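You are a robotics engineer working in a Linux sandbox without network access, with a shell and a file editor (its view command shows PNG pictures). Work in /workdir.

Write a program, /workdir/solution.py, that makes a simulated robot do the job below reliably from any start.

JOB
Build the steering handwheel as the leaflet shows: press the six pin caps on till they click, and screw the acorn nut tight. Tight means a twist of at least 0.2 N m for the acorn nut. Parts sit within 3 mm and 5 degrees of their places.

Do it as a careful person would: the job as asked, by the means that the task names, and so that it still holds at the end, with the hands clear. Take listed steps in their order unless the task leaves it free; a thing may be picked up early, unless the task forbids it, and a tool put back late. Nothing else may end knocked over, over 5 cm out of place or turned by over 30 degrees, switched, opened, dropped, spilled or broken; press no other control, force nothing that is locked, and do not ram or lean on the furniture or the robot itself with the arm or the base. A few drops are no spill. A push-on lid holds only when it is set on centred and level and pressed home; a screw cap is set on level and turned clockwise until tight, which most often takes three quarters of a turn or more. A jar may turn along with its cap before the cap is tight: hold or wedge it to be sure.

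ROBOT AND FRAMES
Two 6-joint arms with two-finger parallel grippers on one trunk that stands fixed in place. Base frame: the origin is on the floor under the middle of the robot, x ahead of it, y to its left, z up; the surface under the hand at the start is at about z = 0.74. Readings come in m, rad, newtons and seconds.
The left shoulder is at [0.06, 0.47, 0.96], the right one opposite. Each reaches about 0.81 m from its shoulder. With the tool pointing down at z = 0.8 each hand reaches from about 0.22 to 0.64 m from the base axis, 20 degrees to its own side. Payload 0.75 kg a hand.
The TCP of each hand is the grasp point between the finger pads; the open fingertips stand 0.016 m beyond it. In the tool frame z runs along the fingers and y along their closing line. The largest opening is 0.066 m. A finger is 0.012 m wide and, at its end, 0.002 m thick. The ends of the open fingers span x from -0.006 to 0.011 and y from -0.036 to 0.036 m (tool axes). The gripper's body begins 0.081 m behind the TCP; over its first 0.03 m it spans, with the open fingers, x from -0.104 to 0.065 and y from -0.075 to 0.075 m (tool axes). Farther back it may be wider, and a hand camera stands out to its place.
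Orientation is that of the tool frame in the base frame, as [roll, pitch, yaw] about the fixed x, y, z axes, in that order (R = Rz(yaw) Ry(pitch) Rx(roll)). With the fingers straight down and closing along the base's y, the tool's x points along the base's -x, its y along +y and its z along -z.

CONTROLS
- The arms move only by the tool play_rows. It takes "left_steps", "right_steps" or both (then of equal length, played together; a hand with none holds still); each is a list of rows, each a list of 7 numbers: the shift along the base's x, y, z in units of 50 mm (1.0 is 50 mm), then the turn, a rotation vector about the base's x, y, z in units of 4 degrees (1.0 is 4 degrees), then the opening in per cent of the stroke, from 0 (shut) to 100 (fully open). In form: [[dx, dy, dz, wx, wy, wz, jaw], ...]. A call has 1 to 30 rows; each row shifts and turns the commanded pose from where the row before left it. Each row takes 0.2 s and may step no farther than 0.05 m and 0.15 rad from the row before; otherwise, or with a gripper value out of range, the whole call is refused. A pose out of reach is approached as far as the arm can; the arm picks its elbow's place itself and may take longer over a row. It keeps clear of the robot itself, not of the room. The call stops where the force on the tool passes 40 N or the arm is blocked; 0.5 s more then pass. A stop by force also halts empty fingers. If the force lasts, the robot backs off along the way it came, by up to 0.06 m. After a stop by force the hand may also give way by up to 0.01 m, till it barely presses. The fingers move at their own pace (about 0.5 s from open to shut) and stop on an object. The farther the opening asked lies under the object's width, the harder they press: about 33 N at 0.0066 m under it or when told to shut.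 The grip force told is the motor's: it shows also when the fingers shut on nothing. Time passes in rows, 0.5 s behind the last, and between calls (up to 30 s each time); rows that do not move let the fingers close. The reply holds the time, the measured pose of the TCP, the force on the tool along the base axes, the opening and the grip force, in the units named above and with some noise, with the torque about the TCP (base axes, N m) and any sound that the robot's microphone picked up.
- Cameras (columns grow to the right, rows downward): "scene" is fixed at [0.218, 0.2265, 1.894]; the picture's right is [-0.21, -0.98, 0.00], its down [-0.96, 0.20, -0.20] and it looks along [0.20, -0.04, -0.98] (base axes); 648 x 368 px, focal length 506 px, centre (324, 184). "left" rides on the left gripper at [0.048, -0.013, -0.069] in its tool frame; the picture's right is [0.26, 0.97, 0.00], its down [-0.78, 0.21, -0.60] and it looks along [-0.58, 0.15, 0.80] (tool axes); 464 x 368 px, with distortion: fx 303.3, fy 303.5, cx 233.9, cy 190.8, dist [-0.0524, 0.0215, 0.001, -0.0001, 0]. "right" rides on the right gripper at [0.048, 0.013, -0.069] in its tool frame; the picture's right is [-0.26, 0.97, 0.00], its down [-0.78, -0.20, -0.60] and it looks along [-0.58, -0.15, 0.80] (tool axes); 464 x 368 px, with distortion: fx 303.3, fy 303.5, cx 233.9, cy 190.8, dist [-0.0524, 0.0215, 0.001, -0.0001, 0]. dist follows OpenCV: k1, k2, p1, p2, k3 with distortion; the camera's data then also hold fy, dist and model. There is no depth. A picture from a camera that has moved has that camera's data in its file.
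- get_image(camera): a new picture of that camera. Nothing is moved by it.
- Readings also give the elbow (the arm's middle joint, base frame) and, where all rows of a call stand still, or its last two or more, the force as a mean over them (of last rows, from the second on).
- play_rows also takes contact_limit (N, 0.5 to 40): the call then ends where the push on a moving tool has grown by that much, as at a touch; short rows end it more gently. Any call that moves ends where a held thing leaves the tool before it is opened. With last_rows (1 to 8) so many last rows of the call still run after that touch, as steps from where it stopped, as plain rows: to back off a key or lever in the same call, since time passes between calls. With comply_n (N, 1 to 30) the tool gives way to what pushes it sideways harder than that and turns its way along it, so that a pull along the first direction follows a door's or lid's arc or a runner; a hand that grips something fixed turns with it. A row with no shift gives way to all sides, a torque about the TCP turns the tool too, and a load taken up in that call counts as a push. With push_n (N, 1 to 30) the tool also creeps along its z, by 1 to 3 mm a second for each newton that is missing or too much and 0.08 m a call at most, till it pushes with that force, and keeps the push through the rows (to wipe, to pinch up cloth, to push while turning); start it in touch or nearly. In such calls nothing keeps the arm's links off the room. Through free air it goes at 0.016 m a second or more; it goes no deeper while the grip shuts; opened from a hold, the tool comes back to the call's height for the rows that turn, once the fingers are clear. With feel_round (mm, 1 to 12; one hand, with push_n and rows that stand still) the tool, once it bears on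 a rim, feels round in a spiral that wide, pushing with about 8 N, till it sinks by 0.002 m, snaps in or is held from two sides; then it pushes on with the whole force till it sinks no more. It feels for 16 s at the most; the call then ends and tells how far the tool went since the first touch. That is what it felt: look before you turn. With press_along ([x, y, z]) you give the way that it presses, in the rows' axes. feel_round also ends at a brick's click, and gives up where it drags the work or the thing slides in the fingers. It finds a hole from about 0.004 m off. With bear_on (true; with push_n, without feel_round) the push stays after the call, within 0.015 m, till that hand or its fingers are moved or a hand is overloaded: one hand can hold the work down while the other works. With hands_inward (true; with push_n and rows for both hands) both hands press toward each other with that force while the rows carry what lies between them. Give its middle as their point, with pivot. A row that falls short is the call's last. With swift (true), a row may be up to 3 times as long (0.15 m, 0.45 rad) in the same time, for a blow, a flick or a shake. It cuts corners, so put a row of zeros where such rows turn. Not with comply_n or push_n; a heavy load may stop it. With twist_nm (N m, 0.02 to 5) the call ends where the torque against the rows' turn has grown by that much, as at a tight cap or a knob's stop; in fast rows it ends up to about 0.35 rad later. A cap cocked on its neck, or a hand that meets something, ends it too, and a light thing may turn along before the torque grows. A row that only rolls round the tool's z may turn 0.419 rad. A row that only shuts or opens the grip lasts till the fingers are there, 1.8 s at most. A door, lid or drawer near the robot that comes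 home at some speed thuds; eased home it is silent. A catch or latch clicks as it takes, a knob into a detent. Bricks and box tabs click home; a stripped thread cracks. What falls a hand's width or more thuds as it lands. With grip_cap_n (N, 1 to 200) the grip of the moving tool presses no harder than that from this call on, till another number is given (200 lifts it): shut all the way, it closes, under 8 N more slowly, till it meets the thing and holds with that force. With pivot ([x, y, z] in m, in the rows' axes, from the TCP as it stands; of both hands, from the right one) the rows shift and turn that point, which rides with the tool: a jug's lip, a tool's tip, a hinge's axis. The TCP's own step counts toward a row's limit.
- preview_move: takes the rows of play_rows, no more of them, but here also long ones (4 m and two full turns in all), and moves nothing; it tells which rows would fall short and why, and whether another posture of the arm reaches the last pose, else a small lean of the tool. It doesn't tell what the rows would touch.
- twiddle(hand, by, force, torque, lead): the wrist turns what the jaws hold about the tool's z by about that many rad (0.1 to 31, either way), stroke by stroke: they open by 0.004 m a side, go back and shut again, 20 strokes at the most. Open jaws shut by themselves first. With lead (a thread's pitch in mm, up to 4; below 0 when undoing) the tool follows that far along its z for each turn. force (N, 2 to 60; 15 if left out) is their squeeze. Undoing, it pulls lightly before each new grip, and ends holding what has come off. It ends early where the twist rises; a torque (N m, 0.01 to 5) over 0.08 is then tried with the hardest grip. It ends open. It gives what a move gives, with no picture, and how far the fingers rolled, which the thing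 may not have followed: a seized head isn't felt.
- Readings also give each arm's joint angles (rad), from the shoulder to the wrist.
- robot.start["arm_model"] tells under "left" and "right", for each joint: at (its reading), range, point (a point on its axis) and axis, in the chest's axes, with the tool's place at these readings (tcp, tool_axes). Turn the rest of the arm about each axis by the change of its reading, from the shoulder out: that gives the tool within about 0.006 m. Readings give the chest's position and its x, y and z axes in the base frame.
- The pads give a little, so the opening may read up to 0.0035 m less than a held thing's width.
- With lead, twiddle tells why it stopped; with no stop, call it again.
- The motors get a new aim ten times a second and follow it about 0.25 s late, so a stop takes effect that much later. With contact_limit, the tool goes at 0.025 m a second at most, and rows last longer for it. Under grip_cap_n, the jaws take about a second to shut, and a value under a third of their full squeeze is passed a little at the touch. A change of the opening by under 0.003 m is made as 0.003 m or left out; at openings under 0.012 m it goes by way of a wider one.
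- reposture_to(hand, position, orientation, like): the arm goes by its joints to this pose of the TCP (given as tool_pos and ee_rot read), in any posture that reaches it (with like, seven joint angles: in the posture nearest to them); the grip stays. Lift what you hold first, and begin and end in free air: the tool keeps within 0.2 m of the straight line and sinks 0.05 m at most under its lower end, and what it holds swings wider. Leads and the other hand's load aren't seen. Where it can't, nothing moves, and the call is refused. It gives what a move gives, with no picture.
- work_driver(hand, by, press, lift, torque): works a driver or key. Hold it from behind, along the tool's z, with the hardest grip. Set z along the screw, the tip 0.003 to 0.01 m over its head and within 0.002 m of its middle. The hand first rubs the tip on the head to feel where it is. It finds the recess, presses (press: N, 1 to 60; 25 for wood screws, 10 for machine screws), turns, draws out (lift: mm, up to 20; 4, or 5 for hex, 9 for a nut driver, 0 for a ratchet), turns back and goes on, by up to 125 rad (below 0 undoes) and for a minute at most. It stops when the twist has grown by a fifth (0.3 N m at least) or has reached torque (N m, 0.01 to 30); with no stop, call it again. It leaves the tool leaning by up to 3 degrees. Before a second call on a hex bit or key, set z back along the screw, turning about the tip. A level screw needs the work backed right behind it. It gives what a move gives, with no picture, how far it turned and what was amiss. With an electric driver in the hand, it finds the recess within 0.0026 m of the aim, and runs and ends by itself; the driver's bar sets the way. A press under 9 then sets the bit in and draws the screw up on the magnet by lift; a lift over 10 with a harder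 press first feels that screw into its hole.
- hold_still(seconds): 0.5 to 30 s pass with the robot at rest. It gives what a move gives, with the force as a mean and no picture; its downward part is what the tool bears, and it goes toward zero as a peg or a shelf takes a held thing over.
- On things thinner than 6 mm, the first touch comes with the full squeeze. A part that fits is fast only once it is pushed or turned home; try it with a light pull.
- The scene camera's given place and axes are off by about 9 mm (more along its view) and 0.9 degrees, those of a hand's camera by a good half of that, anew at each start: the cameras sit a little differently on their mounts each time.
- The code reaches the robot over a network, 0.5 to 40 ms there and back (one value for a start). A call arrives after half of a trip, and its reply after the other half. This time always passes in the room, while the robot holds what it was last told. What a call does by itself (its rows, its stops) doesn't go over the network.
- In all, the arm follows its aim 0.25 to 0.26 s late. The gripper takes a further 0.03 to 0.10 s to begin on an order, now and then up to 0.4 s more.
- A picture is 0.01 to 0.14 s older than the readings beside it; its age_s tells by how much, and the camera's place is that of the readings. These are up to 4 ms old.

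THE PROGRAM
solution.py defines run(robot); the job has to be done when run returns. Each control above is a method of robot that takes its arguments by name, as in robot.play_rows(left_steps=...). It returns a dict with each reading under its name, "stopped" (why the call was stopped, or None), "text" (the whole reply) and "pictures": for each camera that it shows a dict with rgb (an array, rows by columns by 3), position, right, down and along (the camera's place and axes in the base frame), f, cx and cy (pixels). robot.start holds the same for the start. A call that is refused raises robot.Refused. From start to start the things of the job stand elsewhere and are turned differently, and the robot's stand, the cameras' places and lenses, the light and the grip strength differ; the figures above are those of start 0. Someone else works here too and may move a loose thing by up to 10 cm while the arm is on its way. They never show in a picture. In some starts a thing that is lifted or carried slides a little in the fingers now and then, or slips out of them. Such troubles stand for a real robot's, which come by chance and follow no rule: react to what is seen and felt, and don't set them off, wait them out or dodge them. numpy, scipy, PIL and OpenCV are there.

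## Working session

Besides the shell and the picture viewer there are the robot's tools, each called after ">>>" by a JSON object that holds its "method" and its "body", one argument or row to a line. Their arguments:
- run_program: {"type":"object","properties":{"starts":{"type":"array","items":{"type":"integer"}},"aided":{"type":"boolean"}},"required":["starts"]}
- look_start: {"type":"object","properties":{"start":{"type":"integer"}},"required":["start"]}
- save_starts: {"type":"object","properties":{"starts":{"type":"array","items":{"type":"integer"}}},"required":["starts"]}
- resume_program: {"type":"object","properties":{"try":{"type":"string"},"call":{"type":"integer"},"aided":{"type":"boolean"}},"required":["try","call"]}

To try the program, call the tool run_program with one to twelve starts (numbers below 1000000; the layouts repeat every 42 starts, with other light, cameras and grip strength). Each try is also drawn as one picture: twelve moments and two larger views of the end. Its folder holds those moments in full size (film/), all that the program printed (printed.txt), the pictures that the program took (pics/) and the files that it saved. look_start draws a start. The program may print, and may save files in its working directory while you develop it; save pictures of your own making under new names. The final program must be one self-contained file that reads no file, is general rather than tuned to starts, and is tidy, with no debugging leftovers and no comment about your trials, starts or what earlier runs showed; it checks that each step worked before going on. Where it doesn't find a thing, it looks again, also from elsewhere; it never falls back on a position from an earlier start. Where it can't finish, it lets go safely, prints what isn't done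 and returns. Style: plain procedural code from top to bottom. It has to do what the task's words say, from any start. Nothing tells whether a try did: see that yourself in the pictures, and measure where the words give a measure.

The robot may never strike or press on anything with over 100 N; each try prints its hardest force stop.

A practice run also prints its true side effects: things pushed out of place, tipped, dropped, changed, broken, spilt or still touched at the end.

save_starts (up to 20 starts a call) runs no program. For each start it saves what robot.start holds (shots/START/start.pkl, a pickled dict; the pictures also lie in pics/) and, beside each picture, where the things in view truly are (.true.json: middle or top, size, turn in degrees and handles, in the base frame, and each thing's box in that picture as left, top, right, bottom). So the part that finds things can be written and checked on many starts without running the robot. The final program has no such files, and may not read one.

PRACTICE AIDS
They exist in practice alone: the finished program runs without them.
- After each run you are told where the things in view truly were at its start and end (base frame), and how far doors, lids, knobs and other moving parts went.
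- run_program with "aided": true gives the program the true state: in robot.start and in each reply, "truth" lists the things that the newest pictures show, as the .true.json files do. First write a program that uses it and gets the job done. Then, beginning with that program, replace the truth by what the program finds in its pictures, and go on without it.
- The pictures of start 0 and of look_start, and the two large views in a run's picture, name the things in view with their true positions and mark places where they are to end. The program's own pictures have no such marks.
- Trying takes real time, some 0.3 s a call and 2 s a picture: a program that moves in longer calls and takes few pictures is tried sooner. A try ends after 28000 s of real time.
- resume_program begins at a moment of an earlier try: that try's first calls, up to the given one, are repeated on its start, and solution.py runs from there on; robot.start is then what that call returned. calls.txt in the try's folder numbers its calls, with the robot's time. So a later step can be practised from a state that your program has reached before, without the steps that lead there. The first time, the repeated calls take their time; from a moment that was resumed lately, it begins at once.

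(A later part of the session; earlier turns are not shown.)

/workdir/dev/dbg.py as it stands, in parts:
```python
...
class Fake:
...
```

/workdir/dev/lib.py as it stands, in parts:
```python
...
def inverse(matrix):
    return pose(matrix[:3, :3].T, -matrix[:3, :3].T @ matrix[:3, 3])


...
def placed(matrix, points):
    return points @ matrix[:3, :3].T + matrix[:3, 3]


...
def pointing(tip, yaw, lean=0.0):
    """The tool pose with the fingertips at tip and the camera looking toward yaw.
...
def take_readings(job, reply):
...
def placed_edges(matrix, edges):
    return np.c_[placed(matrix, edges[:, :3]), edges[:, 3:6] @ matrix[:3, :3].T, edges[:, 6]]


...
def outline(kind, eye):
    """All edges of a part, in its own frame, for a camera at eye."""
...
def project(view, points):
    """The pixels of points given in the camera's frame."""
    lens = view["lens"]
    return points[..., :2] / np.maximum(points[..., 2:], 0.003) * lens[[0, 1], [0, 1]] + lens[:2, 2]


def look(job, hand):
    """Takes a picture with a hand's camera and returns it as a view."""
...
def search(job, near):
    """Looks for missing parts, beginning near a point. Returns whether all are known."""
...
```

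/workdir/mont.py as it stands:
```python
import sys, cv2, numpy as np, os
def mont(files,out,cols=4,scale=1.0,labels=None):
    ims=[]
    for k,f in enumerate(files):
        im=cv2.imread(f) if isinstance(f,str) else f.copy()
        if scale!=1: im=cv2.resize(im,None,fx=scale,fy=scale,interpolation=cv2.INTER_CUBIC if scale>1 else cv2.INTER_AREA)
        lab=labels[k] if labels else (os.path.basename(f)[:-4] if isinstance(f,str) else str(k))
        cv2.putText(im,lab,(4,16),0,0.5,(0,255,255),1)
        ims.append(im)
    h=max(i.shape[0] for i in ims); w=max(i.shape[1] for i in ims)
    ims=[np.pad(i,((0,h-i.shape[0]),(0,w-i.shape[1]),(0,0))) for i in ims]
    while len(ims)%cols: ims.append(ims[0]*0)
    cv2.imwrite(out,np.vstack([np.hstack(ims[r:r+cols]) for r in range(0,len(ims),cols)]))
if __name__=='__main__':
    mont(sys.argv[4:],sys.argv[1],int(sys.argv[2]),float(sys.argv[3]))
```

```bash
cd /workdir; for s in 1 2 3; do echo == $s; grep -E "MARK|fit_part|STOP|HEARD|False|seat_error" runs/024_start$s/log.txt | sed -n '/MARK/,$p' | grep -v "MARK" | cut -c1-170 | head -75; done
```

```text
== 1
248 330s play r fit_part>let_go>set_jaw p[ 272 -163  782] F[-1  0  6] w27.2
249 332s play r fit_part>let_go>move p[ 272 -166  847] F[ 1  0 -1] w27.2
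250 333s play r fit_part>set_jaw p[ 272 -165  848] F[ 0  1 -2] w66.0
251 0s get_ r fit_part
     seat_error spoke [ 0.2  0.   0.4  0.2 -0.1  0. ] #56 q0.85 n98 d[ 0.2  0.   0.4  0.2 -0.1  0. ]
     fit_part spoke True
307 397s play r fit_part>let_go>set_jaw p[ 465 -157  783] F[0 0 1] w27.2
308 399s play r fit_part>let_go>move p[ 466 -157  847] F[ 0  1 -2] w27.2
309 400s play r fit_part>set_jaw p[ 466 -157  849] F[ 0  1 -2] w66.0
310 0s get_ r fit_part
     seat_error spoke [ 0.  -0.   0.1 -0.3 -0.2  0.1] #68 q0.89 n125 d[ 0.  -0.   0.1 -0.3 -0.2  0.1]
     fit_part spoke True
     track_wheel False #71 q0.22 n74 d[14.3 -5.8  0.   0.  -0.  -3. ] true-est [29  1  0] yaw -13 tilt 0
     shift_wheel False
     fit_part spoke False
     track cap False #82 q0.63 n38 d[ 1.8 -0.9 -0.1  0.  -0.  -0. ] true-est [ 7 -1  0] yaw 0 tilt 0
     track cap False #83 q0.00 n0 d[0. 0. 0. 0. 0. 0.] true-est [ 77 -38   0] yaw 0 tilt 0
     close_on False
     pick cap right False cost 0.0 lean 0
414 522s play r fit_part>let_go>set_jaw p[283 -94 782] F[0 1 0] w26.9
415 523s play r fit_part>let_go>move p[285 -95 846] F[-1  0 -2] w26.9
416 525s play r fit_part>set_jaw p[284 -94 847] F[ 0 -1 -2] w66.0
417 0s get_ r fit_part
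     seat_error spoke [ 0.5 -0.2  1.5  1.4 -0.6 -0.1] #94 q0.81 n112 d[ 0.5 -0.2  1.5  1.4 -0.6 -0.1]
     fit_part spoke True
447 556s play r fit_part>let_go>set_jaw p[ 323 -182  782] F[-1 -1  9] w26.9
448 558s play r fit_part>let_go>move p[ 323 -184  846] F[ 0  0 -2] w26.9
449 559s play r fit_part>set_jaw p[ 324 -184  847] F[ 1  2 -1] w66.0
450 0s get_ r fit_part
     seat_error spoke [ 0.2  0.   0.1 -0.  -0.3 -0.3] #102 q0.93 n132 d[ 0.2  0.   0.1 -0.  -0.3 -0.3]
     fit_part spoke True
493 604s play r fit_part>let_go>set_jaw p[340 -19 782] F[-1 -1  2] w26.9
494 606s play r fit_part>let_go>move p[341 -19 844] F[ 1  0 -1] w26.9
495 607s play r fit_part>set_jaw p[341 -19 846] F[ 1  0 -2] w66.0
496 0s get_ r fit_part
     seat_error spoke [0.1 0.1 0.1 0.2 0.  0. ] #114 q0.93 n148 d[0.1 0.1 0.1 0.2 0.  0. ]
     fit_part spoke True
510 623s play r thread_on>carry>travel>move p[ 593 -436  839] F[ 0  0 -1] w0.0 STOP stopped in row 2 (right hand): the held thing left the tool; the commanded pose is now
     thread_on False
511 624s play r fit_part>let_go>set_jaw p[ 592 -436  839] F[-1  0  0] w13.9
512 626s play r fit_part>let_go>move p[ 589 -437  899] F[ 1 -1 -2] w13.9
     fit_part spoke False
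554 688s play r fit_part>let_go>set_jaw p[ 476 -115  782] F[-2  0  7] w27.2
555 689s play r fit_part>let_go>move p[ 475 -116  841] F[ 1  0 -2] w27.2
556 690s play r fit_part>set_jaw p[ 475 -115  843] F[ 3  2 -1] w66.0
557 0s get_ r fit_part
     seat_error spoke [ 0.2 -0.1 -0.2 -0.5  0.1  0.2] #131 q0.87 n119 d[ 0.2 -0.1 -0.2 -0.5  0.1  0.2]
     fit_part spoke True
699 837s play l fit_part>let_go>set_jaw p[288 -34 786] F[0 0 1] w41.8
700 838s play l fit_part>let_go>move p[289 -36 851] F[ 0  0 -2] w41.8
701 840s play l fit_part>set_jaw p[288 -37 854] F[0 0 0] w66.0
702 0s get_ l fit_part
     seat_error ring [ 0.4  0.6 -0.1 -0.1 -0.4  0. ] #162 q0.83 n158 d[ 0.4  0.6 -0.1 -0.1 -0.4  0. ]
     fit_part ring True
732 873s play l press_home>move p[332   3 795] F[ 4 -6 18] w14.3 HEARD snap
734 875s play l fit_part>let_go>set_jaw p[333   2 795] F[ 0 -1  0] w24.1
735 876s play l fit_part>let_go>move p[333   1 859] F[ 0  0 -2] w24.1
736 878s play l fit_part>set_jaw p[334   0 863] F[ 0  0 -2] w66.0
737 0s get_ l fit_part
     seat_error cap [-0.4  0.3 -1.1  0.3  0.2 -0. ] #170 q0.68 n41 d[-0.4  0.3 -1.1  0.3  0.2 -0. ]
     fit_part cap True
     shift_wheel False
     fit_part cap False
951 1103s play l press_home>move p[352  27 794] F[ 2 -7 15] w14.3 HEARD snap
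953 1105s play l fit_part>let_go>set_jaw p[352  28 793] F[ 0 -1  2] w24.1
954 1106s play l fit_part>let_go>move p[350  29 855] F[ 0 -1 -2] w24.1
955 1108s play l fit_part>set_jaw p[350  29 856] F[ 2 -1 -1] w66.0
956 0s get_ l fit_part
     seat_error cap [-0.2  0.1  0.9 -0.7  0.3  0. ] #219 q0.90 n54 d[-0.2  0.1  0.9 -0.7  0.3  0. ]
     fit_part cap True
1028 1167s play l press_home>move p[261 -33 796] F[ 2 -6 18] w14.3 HEARD snap
1030 1169s play l fit_part>let_go>set_jaw p[261 -33 796] F[-1  2  0] w24.1
1031 1171s play l fit_part>let_go>move p[260 -34 859] F[ 1 -2 -2] w24.1
1032 1172s play l fit_part>set_jaw p[260 -34 862] F[ 1 -1 -2] w66.0
1033 0s get_ l fit_part
== 2
284 386s play r fit_part>let_go>set_jaw p[ 356 -178  781] F[0 1 7] w27.2
285 387s play r fit_part>let_go>move p[ 356 -180  847] F[ 1  0 -2] w27.2
286 388s play r fit_part>set_jaw p[ 356 -179  848] F[ 0  0 -1] w66.0
287 0s get_ r fit_part
     seat_error spoke [ 0.   0.3  0.5  1.2 -0.2 -0.1] #63 q0.87 n150 d[ 0.   0.3  0.5  1.2 -0.2 -0.1]
     fit_part spoke True
320 424s play r fit_part>let_go>set_jaw p[284 -28 780] F[1 2 6] w27.2
321 425s play r fit_part>let_go>move p[285 -30 844] F[ 0  0 -2] w27.2
322 426s play r fit_part>set_jaw p[286 -29 845] F[ 0  0 -2] w66.0
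323 0s get_ r fit_part
     seat_error spoke [ 0.4 -0.  -0.1  0.8 -0.  -0.4] #71 q0.90 n153 d[ 0.4 -0.  -0.1  0.8 -0.  -0.4]
     fit_part spoke True
382 501s play r fit_part>let_go>set_jaw p[ 349 -205  781] F[-1  0  9] w26.8
383 502s play r fit_part>let_go>move p[ 349 -207  845] F[ 0 -1 -2] w27.2
384 504s play r fit_part>set_jaw p[ 350 -207  846] F[ 0  0 -1] w66.0
385 0s get_ r fit_part
     seat_error spoke [ 0.1 -0.3  0.  -0.7 -0.5  0.2] #85 q0.91 n107 d[ 0.1 -0.3  0.  -0.7 -0.5  0.2]
     fit_part spoke True
440 570s play r fit_part>let_go>set_jaw p[ 269 -132  781] F[ 0 -1  6] w27.2
441 571s play r fit_part>let_go>move p[ 270 -135  846] F[ 0  0 -2] w27.2
442 572s play r fit_part>set_jaw p[ 271 -134  848] F[-1  0 -2] w66.0
443 0s get_ r fit_part
     seat_error spoke [ 0.1  0.1 -0.   0.8  0.  -0.1] #97 q0.94 n134 d[ 0.1  0.1 -0.   0.8  0.  -0.1]
     fit_part spoke True
471 604s play r fit_part>let_go>set_jaw p[ 434 -135  780] F[-1  0  5] w26.8
472 605s play r fit_part>let_go>move p[ 436 -139  841] F[ 1  0 -1] w27.2
473 606s play r fit_part>set_jaw p[ 438 -139  844] F[ 3  2 -1] w66.0
474 0s get_ r fit_part
     seat_error spoke [-0.2  0.2  0.3  0.5 -0.2  0.1] #105 q0.84 n127 d[-0.2  0.2  0.3  0.5 -0.2  0.1]
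     fit_part spoke True
539 684s play r close_on>set_jaw p[ 582 -440  762] F[-1  0  0] w17.0 STOP stopped in row 1 (right hand): the force on the tool passed its limit at 40 N (the readings are 
561 709s play r fit_part>let_go>set_jaw p[ 250 -126  781] F[-1  0  9] w26.8
562 710s play r fit_part>let_go>move p[ 250 -129  846] F[ 0  0 -2] w26.8
563 712s play r fit_part>set_jaw p[ 251 -128  848] F[ 0 -1 -1] w66.0
564 0s get_ r fit_part
     seat_error spoke [-0.4 -0.   0.4 -0.3 -0.5 -0. ] #122 q0.89 n103 d[-0.4 -0.   0.4 -0.3 -0.5 -0. ]
     fit_part spoke True
595 750s play l fit_part>let_go>set_jaw p[337   0 784] F[ 1 -1  0] w41.8
596 752s play l fit_part>let_go>move p[337   0 847] F[ 0  0 -2] w41.8
597 753s play l fit_part>set_jaw p[338   0 848] F[ 2  0 -1] w66.0
598 0s get_ l fit_part
     seat_error ring [-0.1  0.6 -0.8  0.  -0.2  0.2] #130 q0.89 n117 d[-0.1  0.6 -0.8  0.  -0.2  0.2]
     fit_part ring True
645 806s play l press_home>move p[293  -8 793] F[ 3 -7 18] w14.4 HEARD snap
647 808s play l fit_part>let_go>set_jaw p[293  -8 791] F[0 0 1] w24.4
648 810s play l fit_part>let_go>move p[292  -6 850] F[ 0  0 -2] w24.4
649 811s play l fit_part>set_jaw p[292  -6 853] F[-1  1 -1] w66.0
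650 0s get_ l fit_part
     seat_error cap [-0.  -0.2  2.   0.1  0.2  0. ] #141 q0.72 n43 d[-0.  -0.2  2.   0.1  0.2  0. ]
     fit_part cap True
678 841s play l press_home>move p[395  21 790] F[ 5 -6 29] w14.0 HEARD snap
679 842s play l press_home>move p[395  21 791] F[0 0 7] w14.0 HEARD pop
680 843s play l fit_part>let_go>set_jaw p[395  21 791] F[0 1 3] w24.0
681 845s play l fit_part>let_go>move p[395  22 850] F[0 0 0] w23.8
682 846s play l fit_part>set_jaw p[395  22 853] F[ 2 -3 -1] w65.6
683 0s get_ l fit_part
     seat_error cap [ 0.3 -0.4  1.6  0.5  0.2  0. ] #149 q0.87 n52 d[ 0.3 -0.4  1.6  0.5  0.2  0. ]
     fit_part cap True
     thread_on False
831 994s play l fit_part>put_down>carry>travel>move p[325  39 836] F[ 0  0 -1] w14.4
832 996s play l fit_part>put_down>carry>travel>move p[322 231 848] F[ 2 -1  0] w14.4
833 997s play l fit_part>put_down>carry>travel>move p[318 234 774] F[0 0 0] w14.4
834 0s get_ l fit_part>put_down
835 998s play l fit_part>put_down>descend>move p[318 235 761] F[-3  2 14] w14.4
836 999s play l fit_part>put_down>descend>move p[318 234 761] F[-4  3 14] w14.4
837 1000s play l fit_part>put_down>descend>move p[319 233 761] F[-5  4 20] w14.4
838 1001s play l fit_part>put_down>descend>move p[321 231 759] F[-3  2 16] w14.4
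839 1001s play l fit_part>put_down>descend>move p[321 231 759] F[-1  0 15] w14.4
840 1002s play l fit_part>put_down>descend>move p[321 231 759] F[ 2 -4 11] w14.2
841 1003s play l fit_part>put_down>descend>move p[320 232 759] F[ 3 -5 10] w14.2
842 1004s play l fit_part>put_down>move p[320 233 757] F[ 2 -2 16] w14.4
843 1005s play l fit_part>put_down>let_go>set_jaw p[323 237 756] F[ 2  1 20] w27.8
844 1007s play l fit_part>put_down>let_go>move p[316 248 814] F[ 0  0 -2] w28.4
845 1008s play l fit_part>put_down>set_jaw p[317 248 816] F[ 0  0 -2] w66.0
846 0s get_ l fit_part>put_down
== 3
641 730s play r fit_part>let_go>set_jaw p[ 378 -119  782] F[-2 -2  2] w26.7
642 732s play r fit_part>let_go>move p[ 378 -121  844] F[ 0  0 -2] w26.7
643 733s play r fit_part>set_jaw p[ 378 -120  846] F[ 2  2 -1] w65.8
644 0s get_ r fit_part
     seat_error spoke [ 0.1  0.   0.3  0.6 -0.2 -0.1] #134 q0.88 n152 d[ 0.1  0.   0.3  0.6 -0.2 -0.1]
     fit_part spoke True
754 864s play r fit_part>let_go>set_jaw p[330 -54 782] F[0 0 6] w26.7
755 866s play r fit_part>let_go>move p[330 -55 844] F[ 0  0 -2] w26.7
756 867s play r fit_part>set_jaw p[331 -54 847] F[ 1  2 -1] w65.8
757 0s get_ r fit_part
     seat_error spoke [-0.2 -0.1  1.1 -1.  -0.4  0.1] #155 q0.86 n100 d[-0.2 -0.1  1.1 -1.  -0.4  0.1]
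     fit_part spoke True
811 937s play r fit_part>let_go>set_jaw p[ 500 -176  782] F[-1 -1  4] w27.2
812 938s play r fit_part>let_go>move p[ 500 -177  843] F[ 1  1 -2] w27.2
813 940s play r fit_part>set_jaw p[ 500 -176  846] F[-1  0 -1] w66.0
814 0s get_ r fit_part
     seat_error spoke [-0.3 -0.2  0.  -0.7 -0.2  0.1] #167 q0.93 n108 d[-0.3 -0.2  0.  -0.7 -0.2  0.1]
     fit_part spoke True
839 974s play r fit_part>let_go>set_jaw p[ 398 -144  782] F[-1  0  8] w26.7
840 976s play r fit_part>let_go>move p[ 397 -146  843] F[ 1  0 -2] w26.7
841 977s play r fit_part>set_jaw p[ 397 -145  844] F[ 1  1 -1] w65.8
842 0s get_ r fit_part
     seat_error spoke [ 0.4 -0.   0.9  0.2 -0.4 -0. ] #175 q0.89 n152 d[ 0.4 -0.   0.9  0.2 -0.4 -0. ]
     fit_part spoke True
947 1108s play r fit_part>let_go>set_jaw p[ 473 -202  781] F[ 0 -1  5] w27.0
948 1110s play r fit_part>let_go>move p[ 471 -204  845] F[ 0  1 -2] w27.0
949 1111s play r fit_part>set_jaw p[ 471 -204  846] F[ 0  0 -2] w66.0
950 0s get_ r fit_part
     seat_error spoke [ 0.1 -0.1 -0.4 -0.3 -0.2  0. ] #196 q0.90 n94 d[ 0.1 -0.1 -0.4 -0.3 -0.2  0. ]
     fit_part spoke True
1006 1180s play r fit_part>let_go>set_jaw p[361 -29 781] F[0 1 6] w27.2
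1007 1182s play r fit_part>let_go>move p[361 -30 842] F[ 0  0 -2] w27.0
1008 1183s play r fit_part>set_jaw p[360 -30 842] F[ 0  1 -2] w66.0
1009 0s get_ r fit_part
     seat_error spoke [ 0.2  0.2  0.1  0.6 -0.4 -0.1] #208 q0.81 n97 d[ 0.2  0.2  0.1  0.6 -0.4 -0.1]
     fit_part spoke True
1056 1238s play l fit_part>let_go>set_jaw p[ 351 -105  787] F[ 0 -1  2] w42.0
1057 1240s play l fit_part>let_go>move p[352 -98 850] F[ 2 -4 -2] w42.0
1058 1241s play l fit_part>set_jaw p[351 -96 849] F[ 2 -4 -1] w66.0
1059 0s get_ l fit_part
     seat_error ring [-0.2  0.2  0.6  0.3 -0.1 -0.2] #219 q0.79 n117 d[-0.2  0.2  0.6  0.3 -0.1 -0.2]
     fit_part ring True
1091 1274s play l press_home>move p[360 -54 793] F[ 4 -8 16] w14.3 HEARD snap
1093 1276s play l fit_part>let_go>set_jaw p[360 -52 792] F[ 1 -3  6] w24.0
1094 1277s play l fit_part>let_go>move p[358 -49 854] F[ 0 -1 -1] w24.3
1095 1279s play l fit_part>set_jaw p[358 -49 858] F[0 1 0] w66.0
1096 0s get_ l fit_part
     seat_error cap [-0.  -0.2  1.3 -0.1  0.   0. ] #227 q0.77 n46 d[-0.  -0.2  1.3 -0.1  0.   0. ]
     fit_part cap True
     track_wheel False #233 q0.56 n197 d[-0.2 -0.2  0.1 -0.   0.  -0.1] true-est [ 0 -4 -1] yaw 0 tilt 0
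     thread_on False
1122 1305s play l fit_part>put_down>carry>travel>move p[454   4 836] F[ 1  0 -1] w14.7
1123 1308s play l fit_part>put_down>carry>travel>move p[415 333 852] F[ 3 -2 -1] w14.7
1124 1309s play l fit_part>put_down>carry>travel>move p[412 337 777] F[-1  1  1] w14.7
1125 0s get_ l fit_part>put_down
1126 1310s play l fit_part>put_down>descend>move p[411 335 764] F[-1  0  1] w14.7
1127 1311s play l fit_part>put_down>descend>move p[412 336 763] F[-1  0  1] w14.7
1128 1312s play l fit_part>put_down>move p[415 335 760] F[-2  1  6] w14.7
1129 1315s play l fit_part>put_down>let_go>set_jaw p[415 336 760] F[0 0 0] w28.8
1130 1316s play l fit_part>put_down>let_go>move p[415 335 826] F[ 1  0 -2] w28.8
1131 1318s play l fit_part>put_down>set_jaw p[414 335 827] F[ 1  0 -2] w65.8
1132 0s get_ l fit_part>put_down
     fit_part cap False
     track_wheel False #252 q0.57 n198 d[ 0.1 -0.1 -0.1 -0.   0.  -0.1] true-est [ 0 -4 -1] yaw 0 tilt 0
     thread_on False
1174 1364s play l fit_part>put_down>carry>travel>move p[454   3 835] F[ 1  0 -1] w14.7
1175 1366s play l fit_part>put_down>carry>travel>move p[422 330 853] F[ 2 -1 -1] w14.5
1176 1368s play l fit_part>put_down>carry>travel>move p[414 336 776] F[1 0 0] w14.5
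1177 0s get_ l fit_part>put_down
1178 1369s play l fit_part>put_down>descend>move p[416 335 766] F[1 0 1] w14.5
1179 1370s play l fit_part>put_down>descend>move p[415 335 762] F[0 0 0] w14.5
1180 1371s play l fit_part>put_down>move p[416 336 761] F[-4  1  7] w14.5
1181 1373s play l fit_part>put_down>let_go>set_jaw p[416 335 761] F[0 0 1] w28.5
1182 1374s play l fit_part>put_down>let_go>move p[413 337 826] F[ 0  1 -1] w28.5
1183 1376s play l fit_part>put_down>set_jaw p[413 338 826] F[ 0  0 -1] w65.5
```

```bash
cd /workdir; cat > dev/show.py <<'EOF'
import sys,re,glob
d=glob.glob('/workdir/runs/%s_start%s'%tuple(sys.argv[1].split(':')))[0]; L=open(d+'/log.txt').read().split('\n'); n=0
rng=[int(x) for x in sys.argv[2:4]]; quiet=len(sys.argv)>4; last=None
for l in L:
    if not l: continue
    note=l.startswith(' ')
    if not note: n=int(l.split()[0])
    s=re.sub(r' +',' ',l).replace('fit_part>','').replace('>move','').replace('[ ','[').replace('true-est','e').replace(' tilt 0','').replace('play ','').replace('-0. ','0 ').replace('0. ','0 ')
    s=re.sub(r'STOP stopped in row \d+ \(\w+ hand\): (.{0,42}).*',r'STOP \1',s)
    if rng:
        if rng[0]<=n<=rng[1] and ' get_ ' not in l and s!=last and (note or not quiet or 'STOP' in l or 'HEARD' in l): print(s[:140])
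        last=s
    elif ('STOP' in l and 'twist' not in l) or ('HEARD' in l and 'HEARD snap'!=l[l.index('HEARD'):].strip()) or (note and re.search(r'False|None|error ',l) and 'seat_error' not in l and not re.match(r' +(close_on|relocate|thread_on|pick)',l)) or 'seat_error' in l and 'None' in l or re.match(r' +thread_on False',l):
        print((str(n) if note else '')+s[:125])
EOF
grep -h HEARD runs/024_*/log.txt | sed 's/.*HEARD//' | sort | uniq -c; for s in 1 2 3; do echo == $s; python dev/show.py 024:$s | head -48; done
```

```text
      1  pop
      9  snap
== 1
326 track_wheel False #71 q0.22 n74 d[14.3 -5.8 0 0 0 -3. ] e [29 1 0] yaw -13
326 shift_wheel False
329 fit_part spoke False
354 track cap False #82 q0.63 n38 d[1.8 -0.9 -0.1 0 0 0 ] e [7 -1 0] yaw 0
365 track cap False #83 q0.00 n0 d[0 0 0 0 0 0.] e [77 -38 0] yaw 0
510 623s r thread_on>carry>travel p[593 -436 839] F[0 0 -1] w0.0 STOP the held thing left the tool; the commande
510 thread_on False
515 fit_part spoke False
904 shift_wheel False
907 fit_part cap False
1097 press_home False
1101 fit_part cap False
1136 press_home False
1140 fit_part cap False
== 2
539 684s r close_on>set_jaw p[582 -440 762] F[-1 0 0] w17.0 STOP the force on the tool passed its limit at 
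679 842s l press_home p[395 21 791] F[0 0 7] w14.0 HEARD pop
830 thread_on False
850 fit_part cap False
907 press_home False
911 fit_part cap False
941 press_home False
945 fit_part cap False
952 track_wheel False #211 q0.57 n155 d[0.3 0 0.1 0 0 -0.1] e [-1 -5 0] yaw -1
998 track cap False #220 q0.63 n38 d[0.2 -0.3 0.4 0 0 0 ] e [5 -3 0] yaw 0 tilt 90
1000 fit_part cap False
1054 track_held False #231 q0.48 n11 d[0 0 -0.4 0 0.1 0 ] e [1 -4 -1] yaw 0 tilt 94
1054 thread_on False
1070 fit_part cap False
1074 track cap False #241 q0.65 n39 d[0.1 -0.2 0.1 0 0 0 ] e [5 -3 0] yaw 0 tilt 87
1076 fit_part cap False
1099 track_held False #244 q0.50 n12 d[-0.4 0 0.5 0 -0.3 0 ] e [1 -3 0] yaw -0 tilt 87
1099 thread_on False
1114 fit_part cap False
1197 thread_on False
1205 1392s l put_down>let_go>set_jaw p[322 231 756] F[1 -1 5] w28.0 STOP the force on the tool passed its limit at 
1212 fit_part cap False
1295 thread_on False
1310 fit_part cap False
1331 track_held False #320 q0.48 n11 d[0 -0.1 0 0 0 0 ] e [1 -3 1] yaw -0 tilt 88
1331 thread_on False
1347 fit_part cap False
== 3
214 track nut False #36 q0.70 n16 d[-0.1 -0.1 0.1 0 0 -0.4] e [-1 -2 0] yaw -0
386 shift_wheel False
556 shift_wheel False
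1121 track_wheel False #233 q0.56 n197 d[-0.2 -0.2 0.1 0 0 -0.1] e [0 -4 -1] yaw 0
1121 thread_on False
1136 fit_part cap False
1173 track_wheel False #252 q0.57 n198 d[0.1 -0.1 -0.1 0 0 -0.1] e [0 -4 -1] yaw 0
1173 thread_on False
1188 fit_part cap False
1222 1422s l press_home p[448 9 792] F[-2 3 3] w14.0 STOP the force on the tool passed its limit at 
1223 press_home False
1227 fit_part cap False
1496 shift_wheel False
1499 fit_part cap False
1664 shift_wheel False
1667 fit_part cap False
1835 shift_wheel False
1838 fit_part cap False
1998 shift_wheel False
2001 fit_part cap False
2082 thread_on False
2098 fit_part cap False
2135 press_home False
2139 track_wheel False #477 q0.52 n841 d[8.8 0.5 -1.4 0 0.1 0.6] e [-6 6 -1] yaw 0
2139 seat_error cap None #477 q0.52 n841 d[8.8 0.5 -1.4 0 0.1 0.6]
2139 fit_part cap False
```

```bash
cd /workdir; python dev/show.py 024:1 1080 1101; echo; python dev/show.py 024:2 672 684;  python dev/show.py 024:2 890 911; echo; python dev/show.py 024:3 1210 1227; echo; python dev/show.py 024:1 740 907 q | grep -v track_wheel\ True
```

```text
1080 1234s l pick p[455 438 790] F[0 -1 -2] w14.6
 pick cap left True cost 0.4 lean 0
1081 1235s l thread_on>carry>travel p[454 438 837] F[0 0 -2] w14.6
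1082 1238s l thread_on>carry>travel p[367 35 833] F[-3 4 0] w14.6
1083 1239s l thread_on>carry>travel p[369 30 834] F[1 -2 -1] w14.6
 track_held True #248 q0.95 n21 d[-0.2 -0.2 -0.7 0 0.2 0 ] e [6 -1 -3] yaw 0
 track_wheel True #249 q0.73 n250 d[0.8 1. 0.3 0.1 0 0 ] e [7 0 -1] yaw 0
1085 1240s l thread_on p[366 28 822] F[0 0 1] w14.6
1086 1241s l thread_on>descend p[365 29 817] F[-1 0 0] w14.6
1087 1242s l thread_on>descend p[366 30 816] F[-1 -1 1] w14.6
 track_held True #250 q1.00 n22 d[0 -0.1 -0.1 0 0 0 ] e [6 0 -3] yaw -0 tilt 1
 track_wheel True #251 q0.73 n220 d[0 -0.4 -0.2 0 0 -0.1] e [7 0 0] yaw 0
1089 1243s l thread_on>descend p[366 28 811] F[1 0 1] w14.6
1090 1244s l thread_on>descend p[366 30 808] F[-1 0 0] w14.6
 height_over [-0.1 0.6 12.7 0.1 0.2 -0.2]
1091 1245s l thread_on p[366 30 800] F[-1 1 3] w14.6
 height_over [-0.9 -0.1 3.9 -0.2 0.4 0.4]
1092 1246s l thread_on p[366 30 799] F[-1 1 11] w14.6
 height_over [-0.3 0 3.6 -0.2 0.1 0 ]
 thread_on True
1093 1247s l press_home p[365 32 796] F[4 -7 17] w14.3
1094 1249s l press_home p[365 32 796] F[4 -8 14] w14.3
1095 1250s l press_home p[364 33 795] F[6 -9 16] w14.3
1096 1251s l press_home p[363 34 792] F[2 -8 23] w13.9
1097 1252s l press_home p[363 34 793] F[0 -1 -2] w13.9
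 press_home False
1098 1254s l let_go>set_jaw p[364 34 794] F[2 -3 -1] w23.8
1099 1255s l let_go p[362 34 854] F[1 -1 -2] w23.8
1100 1257s l set_jaw p[363 34 855] F[1 -2 -2] w66.0
 track_wheel True #252 q0.74 n853 d[-0.8 -0.7 0.1 0.1 -0.1 0.3] e [7 0 0] yaw 1
 seat_error cap [-0.4 0.5 2.5 0.1 -0.2 0 ] #253 q0.83 n50 d[-0.4 0.5 2.5 0.1 -0.2 0 ]
 fit_part cap False
 MARK 1101 cap [0, 5]
 make_room True
 shift_wheel True

672 834s l thread_on>descend p[399 17 809] F[1 -1 2] w14.4
673 834s l thread_on>descend p[398 18 805] F[-1 1 0] w14.4
 height_over [0 0 12.1 0.6 -0.4 0.2]
674 836s l thread_on p[398 17 797] F[0 -1 0] w14.4
 height_over [0.5 0.3 4. 0.7 -0.4 -0.2]
675 837s l thread_on p[398 17 796] F[0 -1 3] w14.4
 height_over [0.2 0.2 3. 0.7 -0.4 -0.2]
 thread_on True
676 838s l press_home p[398 17 795] F[7 -8 19] w14.4
677 839s l press_home p[396 19 795] F[6 -9 15] w14.4
678 841s l press_home p[395 21 790] F[5 -6 29] w14.0 HEARD snap
679 842s l press_home p[395 21 791] F[0 0 7] w14.0 HEARD pop
 press_home True
680 843s l let_go>set_jaw p[395 21 791] F[0 1 3] w24.0
681 845s l let_go p[395 22 850] F[0 0 0] w23.8
682 846s l set_jaw p[395 22 853] F[2 -3 -1] w65.6
 track_wheel True #148 q0.68 n1015 d[-0.6 2.4 -0.2 0 0 1.1] e [-1 -5 -1] yaw -0
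 seat_error cap [0.3 -0.4 1.6 0.5 0.2 0 ] #149 q0.87 n52 d[0.3 -0.4 1.6 0.5 0.2 0 ]
 fit_part cap True
 MARK 683 cap [0, 3, 4, 5]
 make_room True
 best_stroke right share 1.00 of [-1. 8. 0 0 0 -90.]
684 851s l close_on>park>travel p[316 415 1015] F[2 0 1] w65.6
890 1063s l thread_on p[323 42 819] F[1 -1 1] w14.8
891 1064s l thread_on>descend p[324 43 814] F[1 -1 1] w14.8
892 1064s l thread_on>descend p[322 41 812] F[0 -1 1] w14.8
 track_held True #198 q0.92 n24 d[0 0.1 0 0 0 0 ] e [1 -4 -2] yaw -0 tilt 1
 track_wheel True #199 q0.74 n412 d[-0.1 -0.1 -0.3 0 0 0.1] e [-1 -3 0] yaw -1
894 1066s l thread_on>descend p[322 42 808] F[0 0 1] w14.8
895 1066s l thread_on>descend p[322 41 806] F[1 -1 1] w14.8
896 1067s l thread_on>descend p[321 41 804] F[1 -1 0] w14.8
897 1068s l thread_on>descend p[322 42 803] F[0 1 1] w14.8
898 1069s l thread_on>descend p[322 42 802] F[0 0 1] w14.8
899 1070s l thread_on>descend p[321 41 802] F[0 2 2] w14.8
900 1070s l thread_on>descend p[322 42 802] F[-1 1 1] w14.8
 height_over [-0.1 0.4 10.3 0.1 -0.5 0 ]
901 1071s l thread_on p[322 41 797] F[-1 3 4] w14.8
 height_over [0.3 0.3 5. 0.2 -0.5 0.1]
902 1072s l thread_on p[322 41 796] F[-2 4 9] w14.8
 height_over [0.3 0.3 4.8 0.2 -0.5 0.1]
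 thread_on True
903 1074s l press_home p[322 41 794] F[3 -2 17] w14.8
904 1075s l press_home p[322 42 794] F[6 -9 14] w14.8
905 1076s l press_home p[321 44 790] F[5 -5 22] w14.0
906 1078s l press_home p[320 45 790] F[7 -8 21] w14.0
907 1078s l press_home p[320 45 791] F[2 -1 -1] w14.0
 press_home False
908 1080s l let_go>set_jaw p[320 45 791] F[0 -1 -1] w23.8
909 1081s l let_go p[321 45 854] F[0 0 -2] w23.8
910 1083s l set_jaw p[322 44 856] F[0 0 -1] w65.6
 track_wheel True #200 q0.71 n1099 d[-1.5 0 -0.2 0.1 0 0.2] e [0 -3 0] yaw -1
 seat_error cap [0 -0.1 1.6 -0.6 0.3 0 ] #201 q0.87 n52 d[0 -0.1 1.6 -0.6 0.3 0 ]
 fit_part cap False
 MARK 911 cap [0, 4, 5]
 make_room True
 shift_wheel True

1210 1410s l thread_on>descend p[453 4 814] F[1 -1 -1] w14.5
 track_held True #266 q0.84 n21 d[0 -0.1 0 0 0 0 ] e [1 -4 -2] yaw -0 tilt 1
 track_wheel True #267 q0.58 n207 d[-0.3 0.1 -0.3 0 0.1 -0.1] e [0 -4 -1] yaw 0
1212 1411s l thread_on>descend p[455 3 812] F[1 1 2] w14.5
1213 1412s l thread_on>descend p[454 4 807] F[0 1 0] w14.5
1214 1413s l thread_on>descend p[453 5 805] F[-1 2 1] w14.5
1215 1414s l thread_on>descend p[453 5 803] F[0 0 1] w14.5
1216 1414s l thread_on>descend p[453 4 801] F[2 -1 0] w14.5
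 height_over [0.1 -0.1 8.4 0 -0.5 0.1]
1217 1415s l thread_on p[453 3 800] F[-1 0 6] w14.3
 height_over [1.2 -0.5 7.3 0 -0.9 0 ]
1218 1416s l thread_on p[453 3 798] F[0 0 1] w14.3
 height_over [0.9 -0.4 5.5 0 -0.9 0 ]
 thread_on True
1219 1418s l press_home p[452 5 794] F[7 -9 14] w14.3
1220 1419s l press_home p[448 8 794] F[6 -9 14] w14.3
1221 1421s l press_home p[448 9 792] F[7 -9 31] w14.0
1222 1422s l press_home p[448 9 792] F[-2 3 3] w14.0 STOP the force on the tool passed its limit at 
1223 1423s l press_home p[447 9 792] F[-2 1 0] w14.0
 press_home False
1224 1424s l let_go>set_jaw p[447 9 792] F[-2 2 0] w24.0
1225 1426s l let_go p[445 11 849] F[0 -1 -2] w24.0
1226 1427s l set_jaw p[445 11 851] F[2 -3 -1] w66.0
 track_wheel True #268 q0.66 n745 d[-2.9 2.7 -0.1 -0.1 0 1.6] e [0 -3 -1] yaw -0
 seat_error cap [0.1 -0.7 2.2 0.4 0.5 0 ] #269 q0.80 n48 d[0.1 -0.7 2.2 0.4 0.5 0 ]
 fit_part cap False
 MARK 1227 cap [0, 1, 4, 5]
 make_room True
 shift_wheel True

 close_on True
 best_stroke right share 1.00 of [21. -8. 0 0 0 -11.]
 close_on True
 best_stroke right share 1.00 of [17. -5. 0 0 0 -6.]
 close_on True
 best_stroke right share 1.00 of [16. -4. 0 0 0 -5.]
 close_on True
 best_stroke right share 1.00 of [15. -4. 0 0 0 -5.]
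 close_on True
 best_stroke right share 1.00 of [15. -4. 0 0 0 -5.]
 close_on True
 best_stroke right share 1.00 of [15. -4. 0 0 0 -5.]
 close_on True
 best_stroke right share 1.00 of [15. -4. 0 0 0 -5.]
 close_on True
 best_stroke right share 1.00 of [15. -4. 0 0 0 -5.]
 close_on True
 best_stroke right share 1.00 of [15. -3. 0 0 0 -5.]
 close_on True
 shift_wheel False
 find_wheel True
 fit_part cap False
 MARK 907 cap [0, 2, 3, 4, 5]
 make_room True
 shift_wheel True
```

```bash
cd /workdir; python dev/show.py 024:0 476 487 | cut -c1-110; echo; python dev/show.py 024:2 530 541 | cut -c1-110; echo; python dev/show.py 024:2 750 850 q | grep -v "track_wheel True" | head -40; for s in 1 2 3; do echo == $s; grep -E "best_stroke|shift_wheel F|MARK" runs/024_start$s/log.txt | sed 's/ *best_stroke //; s/share //; s/ *MARK [0-9]* \(.\).*/|\1/; s/  */ /g; s/ 0\. -*0\. -*0\.//; s/\.\([] ]\)/\1/g; s/ight//; s/eft//; s/ of //; s/1.00//' | tr '\n' ' ' | cut -c1-1100; echo; done
```

```text
476 622s r close_on p[289 -213 796] F[0 0 1] w31.9
477 623s r close_on>descend p[288 -212 790] F[0 0 1] w31.9
478 624s r close_on>descend p[290 -212 790] F[0 1 2] w31.9
479 625s r close_on>descend p[290 -212 789] F[0 0 1] w31.9
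 track spoke True #98 q0.88 n114 d[-0.1 -0.1 1. 0 0 -0.1] e [-2 0 0] yaw -0
481 627s r close_on>descend p[289 -214 768] F[1 0 3] w31.9
482 628s r close_on>descend p[288 -213 763] F[0 0 1] w31.9
483 628s r close_on>descend p[289 -212 762] F[-1 0 2] w31.9
484 630s r close_on>set_jaw p[290 -212 762] F[0 0 2] w16.7
 close_on True
485 631s r pick p[292 -212 794] F[0 1 -2] w16.7
 pick spoke right True cost 1.1 lean 0
486 632s r thread_on>carry>travel p[292 -212 834] F[1 0 -2] w16.7
487 634s r thread_on>carry>travel p[328 -162 830] F[-1 -2 0] w0.0 STOP the held thing left the tool; the comma
 thread_on False

530 676s r close_on p[582 -439 796] F[-3 -1 1] w32.0
531 677s r close_on>descend p[584 -439 791] F[-2 -1 1] w32.0
532 678s r close_on>descend p[584 -439 790] F[-1 0 2] w32.0
533 679s r close_on>descend p[585 -439 790] F[0 0 1] w32.0
534 680s r close_on>descend p[583 -438 787] F[-2 0 1] w32.0
 track spoke True #116 q0.98 n122 d[0 0.1 1.9 0 0 0 ] e [-3 -6 0] yaw -0
536 682s r close_on>descend p[584 -438 769] F[1 0 1] w32.0
537 682s r close_on>descend p[583 -439 764] F[0 0 1] w32.0
538 683s r close_on>descend p[582 -439 761] F[-1 0 2] w32.0
539 684s r close_on>set_jaw p[582 -440 762] F[-1 0 0] w17.0 STOP the force on the tool passed its limit at 
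 close_on True
540 685s r pick p[580 -440 786] F[0 -1 -1] w16.8
 pick spoke right True cost 1.4 lean 10
541 686s r thread_on>carry>travel p[581 -440 834] F[0 0 -3] w16.8

 pick cap left True cost 0.4 lean 0
 track_held True #161 q0.92 n24 d[0.3 0 -2.4 0 0.6 0 ] e [1 -5 -2] yaw 0
 track_held True #163 q0.75 n18 d[0 0 -0.2 0 0 0 ] e [1 -4 -3] yaw -0 tilt 1
 height_over [0.4 -0.8 11. -0.3 -0.3 -0.1]
 height_over [1.6 0 8.1 0.1 -0.4 0.4]
 track_held True #165 q0.74 n17 d[1. 0.1 -0.3 0 0.3 0 ] e [2 -5 -2] yaw -0 tilt 14
 track_held True #167 q0.72 n18 d[0.1 -0.1 -0.1 0 0.1 0 ] e [1 -5 -3] yaw 0 tilt 14
 height_over [0.2 0 11.8 0.1 -0.1 0.1]
 height_over [1.1 0 7.5 0 -0.3 -0.3]
 height_over [0.8 0.1 6.4 0.2 -0.1 0.2]
 track_held True #169 q0.88 n22 d[1. -0.1 -2.2 0 0.7 0 ] e [2 -6 -4] yaw -0 tilt 20
 track_held True #171 q0.96 n24 d[0.1 0 -0.1 0 0.1 0 ] e [2 -6 -5] yaw -0 tilt 20
 height_over [-0.4 -0.4 10 0 0.2 -0.1]
 height_over [-0.4 -0.2 8.8 0 0.1 -0.1]
 track_held True #173 q0.80 n20 d[0.1 0 -0.2 0 0.1 0 ] e [1 -5 -5] yaw 0 tilt 20
 track_held True #175 q0.92 n23 d[0.1 -0.1 -0.1 0 0 0 ] e [2 -6 -5] yaw -0 tilt 19
 height_over [-0.3 0 13.1 0 -0.1 0 ]
 height_over [1.3 -0.1 8.7 0.1 -0.6 0.1]
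 track_held True #177 q0.72 n18 d[0 -0.1 0 0 0.1 0 ] e [2 -6 -5] yaw -0 tilt 31
 track_held True #179 q0.64 n16 d[0 0 0 0 0 0.] e [3 -5 -4] yaw 0 tilt 31
 height_over [0.8 -0.2 12.8 0.2 -0.3 -0.1]
 height_over [0.8 -0.3 8.5 -0.3 -0.2 -0.2]
 thread_on False
 track_held True #181 q0.76 n19 d[-0.4 -0.1 0.6 0 -0.7 0 ] e [7 -4 -4] yaw 0 tilt 31
 track cap True #182 q0.68 n41 d[5. 1.5 0.5 0 0 0 ] e [5 -3 0] yaw 0 tilt 90
 find_wheel True
 fit_part cap False
 MARK 850 cap [0, 3, 4, 5]
== 1
r [-99 -29 -0] |s |s |s r [ -5 4 -0 0 0 105]  shift_wheel False |s r [-32 2 -0] |s |s |s |s |r r [-6 34 -0 0 0 5] r [-5 14 -0 0 0 4] r [-4 14 -0 0 0 4] r [-4 14 -0 0 0 4] r [-4 12 -0 0 0 4] |c |c r [ -5 13 -0 0 0 -85] r [ 21 -8 -0 0 0 -11] r [17 -5 -0 0 0 -6] r [16 -4 -0 0 0 -5] r [15 -4 -0 0 0 -5] r [15 -4 -0 0 0 -5] r [15 -4 -0 0 0 -5] r [15 -4 -0 0 0 -5] r [15 -4 -0 0 0 -5] r [15 -3 -0 0 0 -5]  shift_wheel False |c |c |c r [ 14 -3 -0 0 0 -125] r [ 4 -19 -0 0 0 -12] |c |c |p |n 

== 2
r [-77 -89 -0] |s |s |s r [ -2 -4 -0 0 0 -120] r [ 9 -24 -0 0 0 -16] |s |s |s r [ 9 -2 -0 0 0 110] r [-22 0 15] r [-8 10 -0 0 0 4] |r |c r [ 5 31 -0] |c |c r [ -1 8 -0 0 0 -90] r [ 13 -21 -0 0 0 -11] r [ 8 -14 -0 0 0 -5] |c |c |c r [ 15 -17 -0 0 0 -125] r [ 15 -18 -0 0 0 -125] r [ 10 -13 -0 0 0 -8] |c |c |c |c |c |c 

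== 3
r [-131 26 -0] r [-17 18 -0 0 0 5] r [-13 11 -0 0 0 3] r [-13 12 -0 0 0 3] r [-11 9 -0 0 0 2] r [-10 9 -0 0 0 2] r [-10 10 -0 0 0 2] r [-11 10 -0 0 0 2] r [-11 10 -0 0 0 2] r [-11 10 -0 0 0 2]  shift_wheel False r [-12 10 -0] r [-10 10 -0 0 0 1] r [-10 10 -0] r [-10 10 -0 0 0 1] r [-10 10 -0 0 0 1] r [-9 10 -0 0 0 1] r [-9 10 -0 0 0 1] r [-9 10 -0 0 0 1] r [-9 10 -0 0 0 1] r [-9 10 -0 0 0 1]  shift_wheel False r [-9 10 -0] r [-8 10 -0] |s |s r 0.92[ -7 8 -0 0 0 -150] r [ -3 -25 -0 0 0 -29] r [15 -5 -0 0 0 -5] |s |s |s r 0.92[ 9 -8 -0 0 0 160] r [-20 -2 -0 0 0 26] r [-4 12 -0 0 0 4] |s |r r [ -7 -32 -0] |c |c |c |c |c |c r [ 4 -15 -0 0 0 90] r [-23 3 -0 0 0 12] |c r [-8 8 -0 0 0 60] r [-12 26 -0 0 0 10] r [-7 19 -0 0 0 5] r [-7 19 -0 0 0 5] r [-6 18 -0 0 0 5] r [-6 18 -0 0 0 5] r [-5 18 -0 0 0 5] r [-5 18 -0 0 0 5] r [-5 18 -0 0 0 5] r [-4 17 -0 0 0 5]  shift_wheel False |c r [-4 17 -0 0 0 5] r [-4 17 -0 0 0 5] r [-4 17 -0 0 0 5] r [-4 17 -0 0 0 5] r [-4 17 -0 0 0 5] r [-3 17 -0 0 0 5] r [-3 16 -0 0 0 5] r [-3 16 -0 0 0 5] r [-3 16 -0 0 0 5] r [-2 16 -0 0 0 5]  shift_wheel False |c r 
```

```bash
cd /workdir; python mont.py /tmp/m.png 3 1 runs/024_start3/fits/233.png runs/024_start3/fits/477.png runs/024_start2/fits/211.png runs/024_start0/fits/097.png runs/024_start0/fits/107.png runs/024_start2/fits/220.png
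```

```text
(no output)
```

View /tmp/m.png

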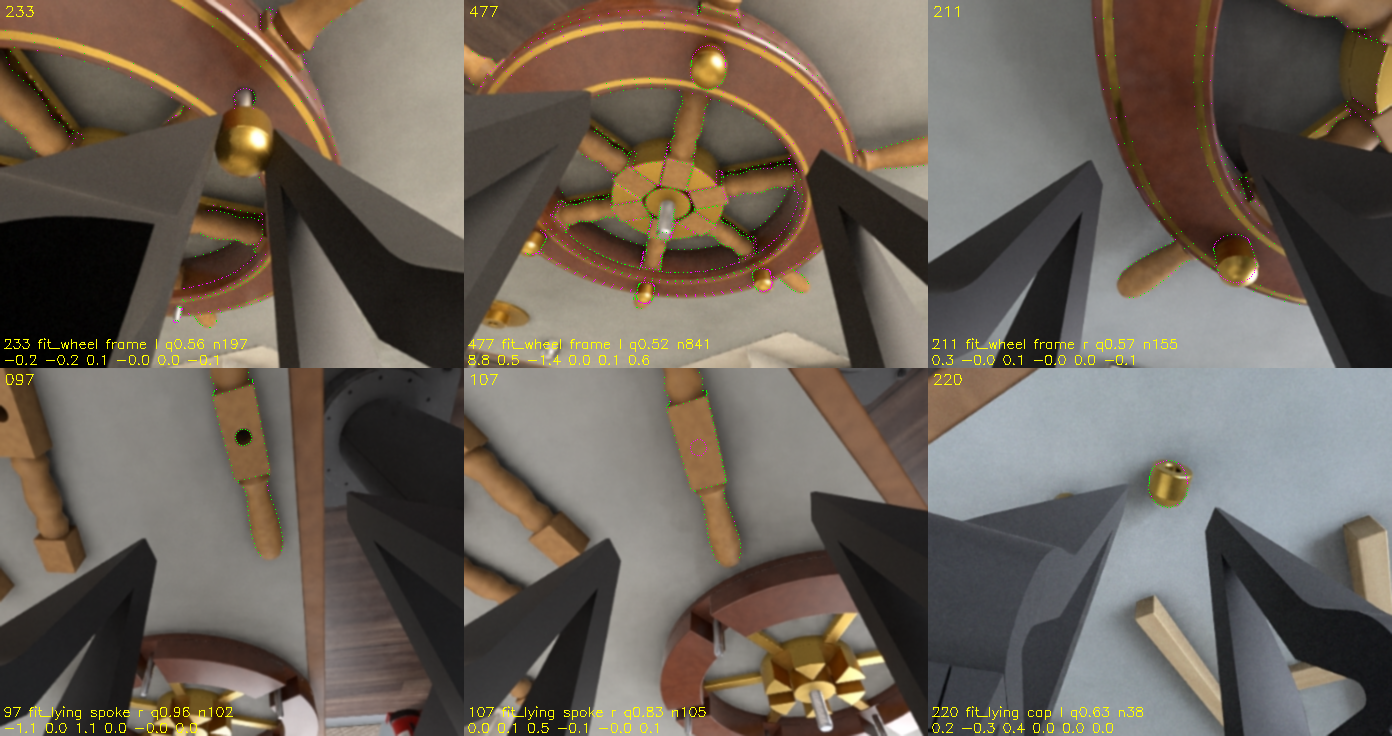

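```bash
cd /workdir; cat > dev/views.py <<'EOF'
"""rebuilds the views of a run from rec.pkl with a saved job's calibration"""
from dbg import *
import glob
def load(run):
    d=glob.glob('/workdir/runs/%s_start%s'%tuple(run.split(':')))[0]; f=open(d+'/rec.pkl','rb'); R=[('start',pickle.load(f))]
    try:
        while 1: R.append(pickle.load(f))
    except EOFError: pass
    return d,R
def job_at(d,n):
    ks=sorted(int(x.split('_')[-1][:-4]) for x in glob.glob(d+'/job_[0-9]*.pkl')); k=max([x for x in ks if x<=n] or ks[:1])
    job=pickle.load(open(d+'/job_%d.pkl'%k,'rb')); job['robot']=Fake(); return job
def view_at(d,R,n,job=None):
    job=job or job_at(d,n); assert R[n][0]=='get_image',R[n][0]
    take_readings(job,next(r for k,r in R[n::-1] if k!='get_image')); h=list(R[n][1]['pictures'])[0]; job['robot'].pic=R[n][1]['pictures'][h]; job['robot'].truth=R[n][1].get('truth')
    return job,look(job,h)
def crop(view,p,r=45,n=300,edges=None):
    c=project(view,placed(inverse(view['pose']),np.array(p))); s=n/2/r; M=np.array([[s,0,n/2-s*c[0]],[0,s,n/2-s*c[1]]])
    im=cv2.warpAffine(np.clip(view['image'][:,:,::-1],0,255).astype(np.uint8),M,(n,n),flags=cv2.INTER_CUBIC)
    for e,col in edges or []:
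        for u in project(view,placed(inverse(view['pose']),e[:,:3])): cv2.circle(im,tuple(np.round(M@np.r_[u,1]).astype(int)),1,col,-1)
    return im
def sheet(ims,cols,name='/tmp/m.png'):
    ims=ims+[np.zeros_like(ims[0])]*(-len(ims)%cols); cv2.imwrite(name,np.vstack([np.hstack(ims[i:i+cols]) for i in range(0,len(ims),cols)]))
EOF
grep -h -A1 "get_ . fit_part>thread_on" runs/024_start2/log.txt | grep -B1 "track_held" | awk '/get_/{n=$1} /track_held/{print n,$0}' | sed -n '15,22p' | cut -c1-130; grep -h "track_held" runs/024_start[123]/log.txt | grep -E " n(1|2)[0-9] " | sed 's/.*d\[//; s/  */ /g' | awk '{print}' | grep -v "tilt [1-9][0-9]" | cut -c1-70 | head -30
cat > dev/t40.py <<'EOF'
from views import *
ims=[]
for run in ('024:2','024:1','024:3'):
    d,R=load(run); L=open(d+'/log.txt').read().split('\n'); ns=[]
    for i,l in enumerate(L):
        if 'pick cap left True' in l: ns.append(next(int(x.split()[0]) for x in L[i:] if 'get_' in x))
    for n in ns[:4]:
        job,v=view_at(d,R,n); cap={'kind':'cap','pose':v['tool']@inverse(pointing([0,0,.003],0))}
        e=placed_edges(cap['pose'],outline('cap',placed(inverse(cap['pose']),v['pose'][:3,3])))
        ims.append(crop(v,placed(cap['pose'],np.array([0,0,.008])),55,330,[(e,(0,255,0))]))
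sheet(ims,4)
EOF
cd dev; python t40.py
```

```text
 0.9 0.2 -1.2 -0. 1.7 -0. ] true-est [ 7 0 -2] yaw -0 tilt 0
-0.2 0.1 0.5 -0. -0.8 -0. ] true-est [5 0 0] yaw -0 tilt 0
 0.1 -0.2 -1.5 0. 0.4 0. ] true-est [ 5 -1 -3] yaw -0 tilt 1
-0. -0. -0.1 0. 0. 0. ] true-est [ 6 -1 -3] yaw -0 tilt 1
-0.9 -0.2 -1.7 0. 0.4 -0. ] true-est [ 6 -1 -3] yaw -0 tilt 1
-0. -0. -0. 0. 0. -0.] true-est [ 5 -1 -3] yaw 0 tilt 1
 0.6 0.1 0.4 -0. -0.1 0. ] true-est [ 6 -2 -3] yaw 0 tilt 6
-0.1 0. 0. 0. -0. 0. ] true-est [ 6 -1 -2] yaw -0 tilt 6
-0.2 0. 0.1 -0. -0.1 0. ] true-est [ 6 -1 -2] yaw -0 tilt 1
-0.1 0. -0. 0. -0. 0. ] true-est [ 6 -1 -1] yaw 0 tilt 0
 0. 0.1 0.1 -0. -0. -0. ] true-est [ 6 -2 -2] yaw 0 tilt 0
-0. -0. 0. -0. -0. 0.] true-est [ 6 -1 -2] yaw 0 tilt 0
 0. -0. -0.1 -0. 0.1 0. ] true-est [ 6 -1 -2] yaw -0 tilt 0
-0. -0. 0. -0. -0. 0.] true-est [ 6 -1 -1] yaw 0 tilt 0
-0. -0. 0. 0. -0. 0.] true-est [ 6 -1 -2] yaw -0 tilt 0
-0. -0. 0. 0. -0. 0.] true-est [ 6 -1 -1] yaw 0 tilt 0
-0.2 -0.2 -0.7 0. 0.2 -0. ] true-est [ 6 -1 -3] yaw 0 tilt 0
 0. -0.1 -0.1 0. 0. -0. ] true-est [ 6 0 -3] yaw -0 tilt 1
-0.6 0.1 0.3 -0. -0.1 0. ] true-est [ 6 -1 0] yaw 0 tilt 0
-0.1 0. 0.1 -0. -0. -0. ] true-est [ 6 -1 1] yaw -0 tilt 1
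-0.6 -0.1 -1.7 0. 0.3 0. ] true-est [ 7 -1 -3] yaw 0 tilt 0
 0.1 -0. -0.1 0. 0. -0. ] true-est [ 7 -1 -3] yaw -0 tilt 0
 0. -0. -2. 0. 1.4 0. ] true-est [ 5 -3 -2] yaw 0 tilt 1
 0.1 -0. -2. 0. 1.7 0. ] true-est [ 5 -2 -3] yaw 0 tilt 1
-0.1 -0. -1.9 0. 0.4 0. ] true-est [ 0 -3 -2] yaw -0 tilt 0
 0.2 -0. -0.2 0. 0.1 -0. ] true-est [ 0 -4 -2] yaw -0 tilt 1
 0. 0.2 -1.2 -0. 0.3 -0. ] true-est [ 1 -4 -1] yaw -0 tilt 0
 0. 0. -0.2 -0. 0.1 -0. ] true-est [ 0 -5 -1] yaw 0 tilt 1
 0.3 0. -2.4 0. 0.6 0. ] true-est [ 1 -5 -2] yaw 0 tilt 0
 0. -0. -0.2 0. 0. -0. ] true-est [ 1 -4 -3] yaw -0 tilt 1
```

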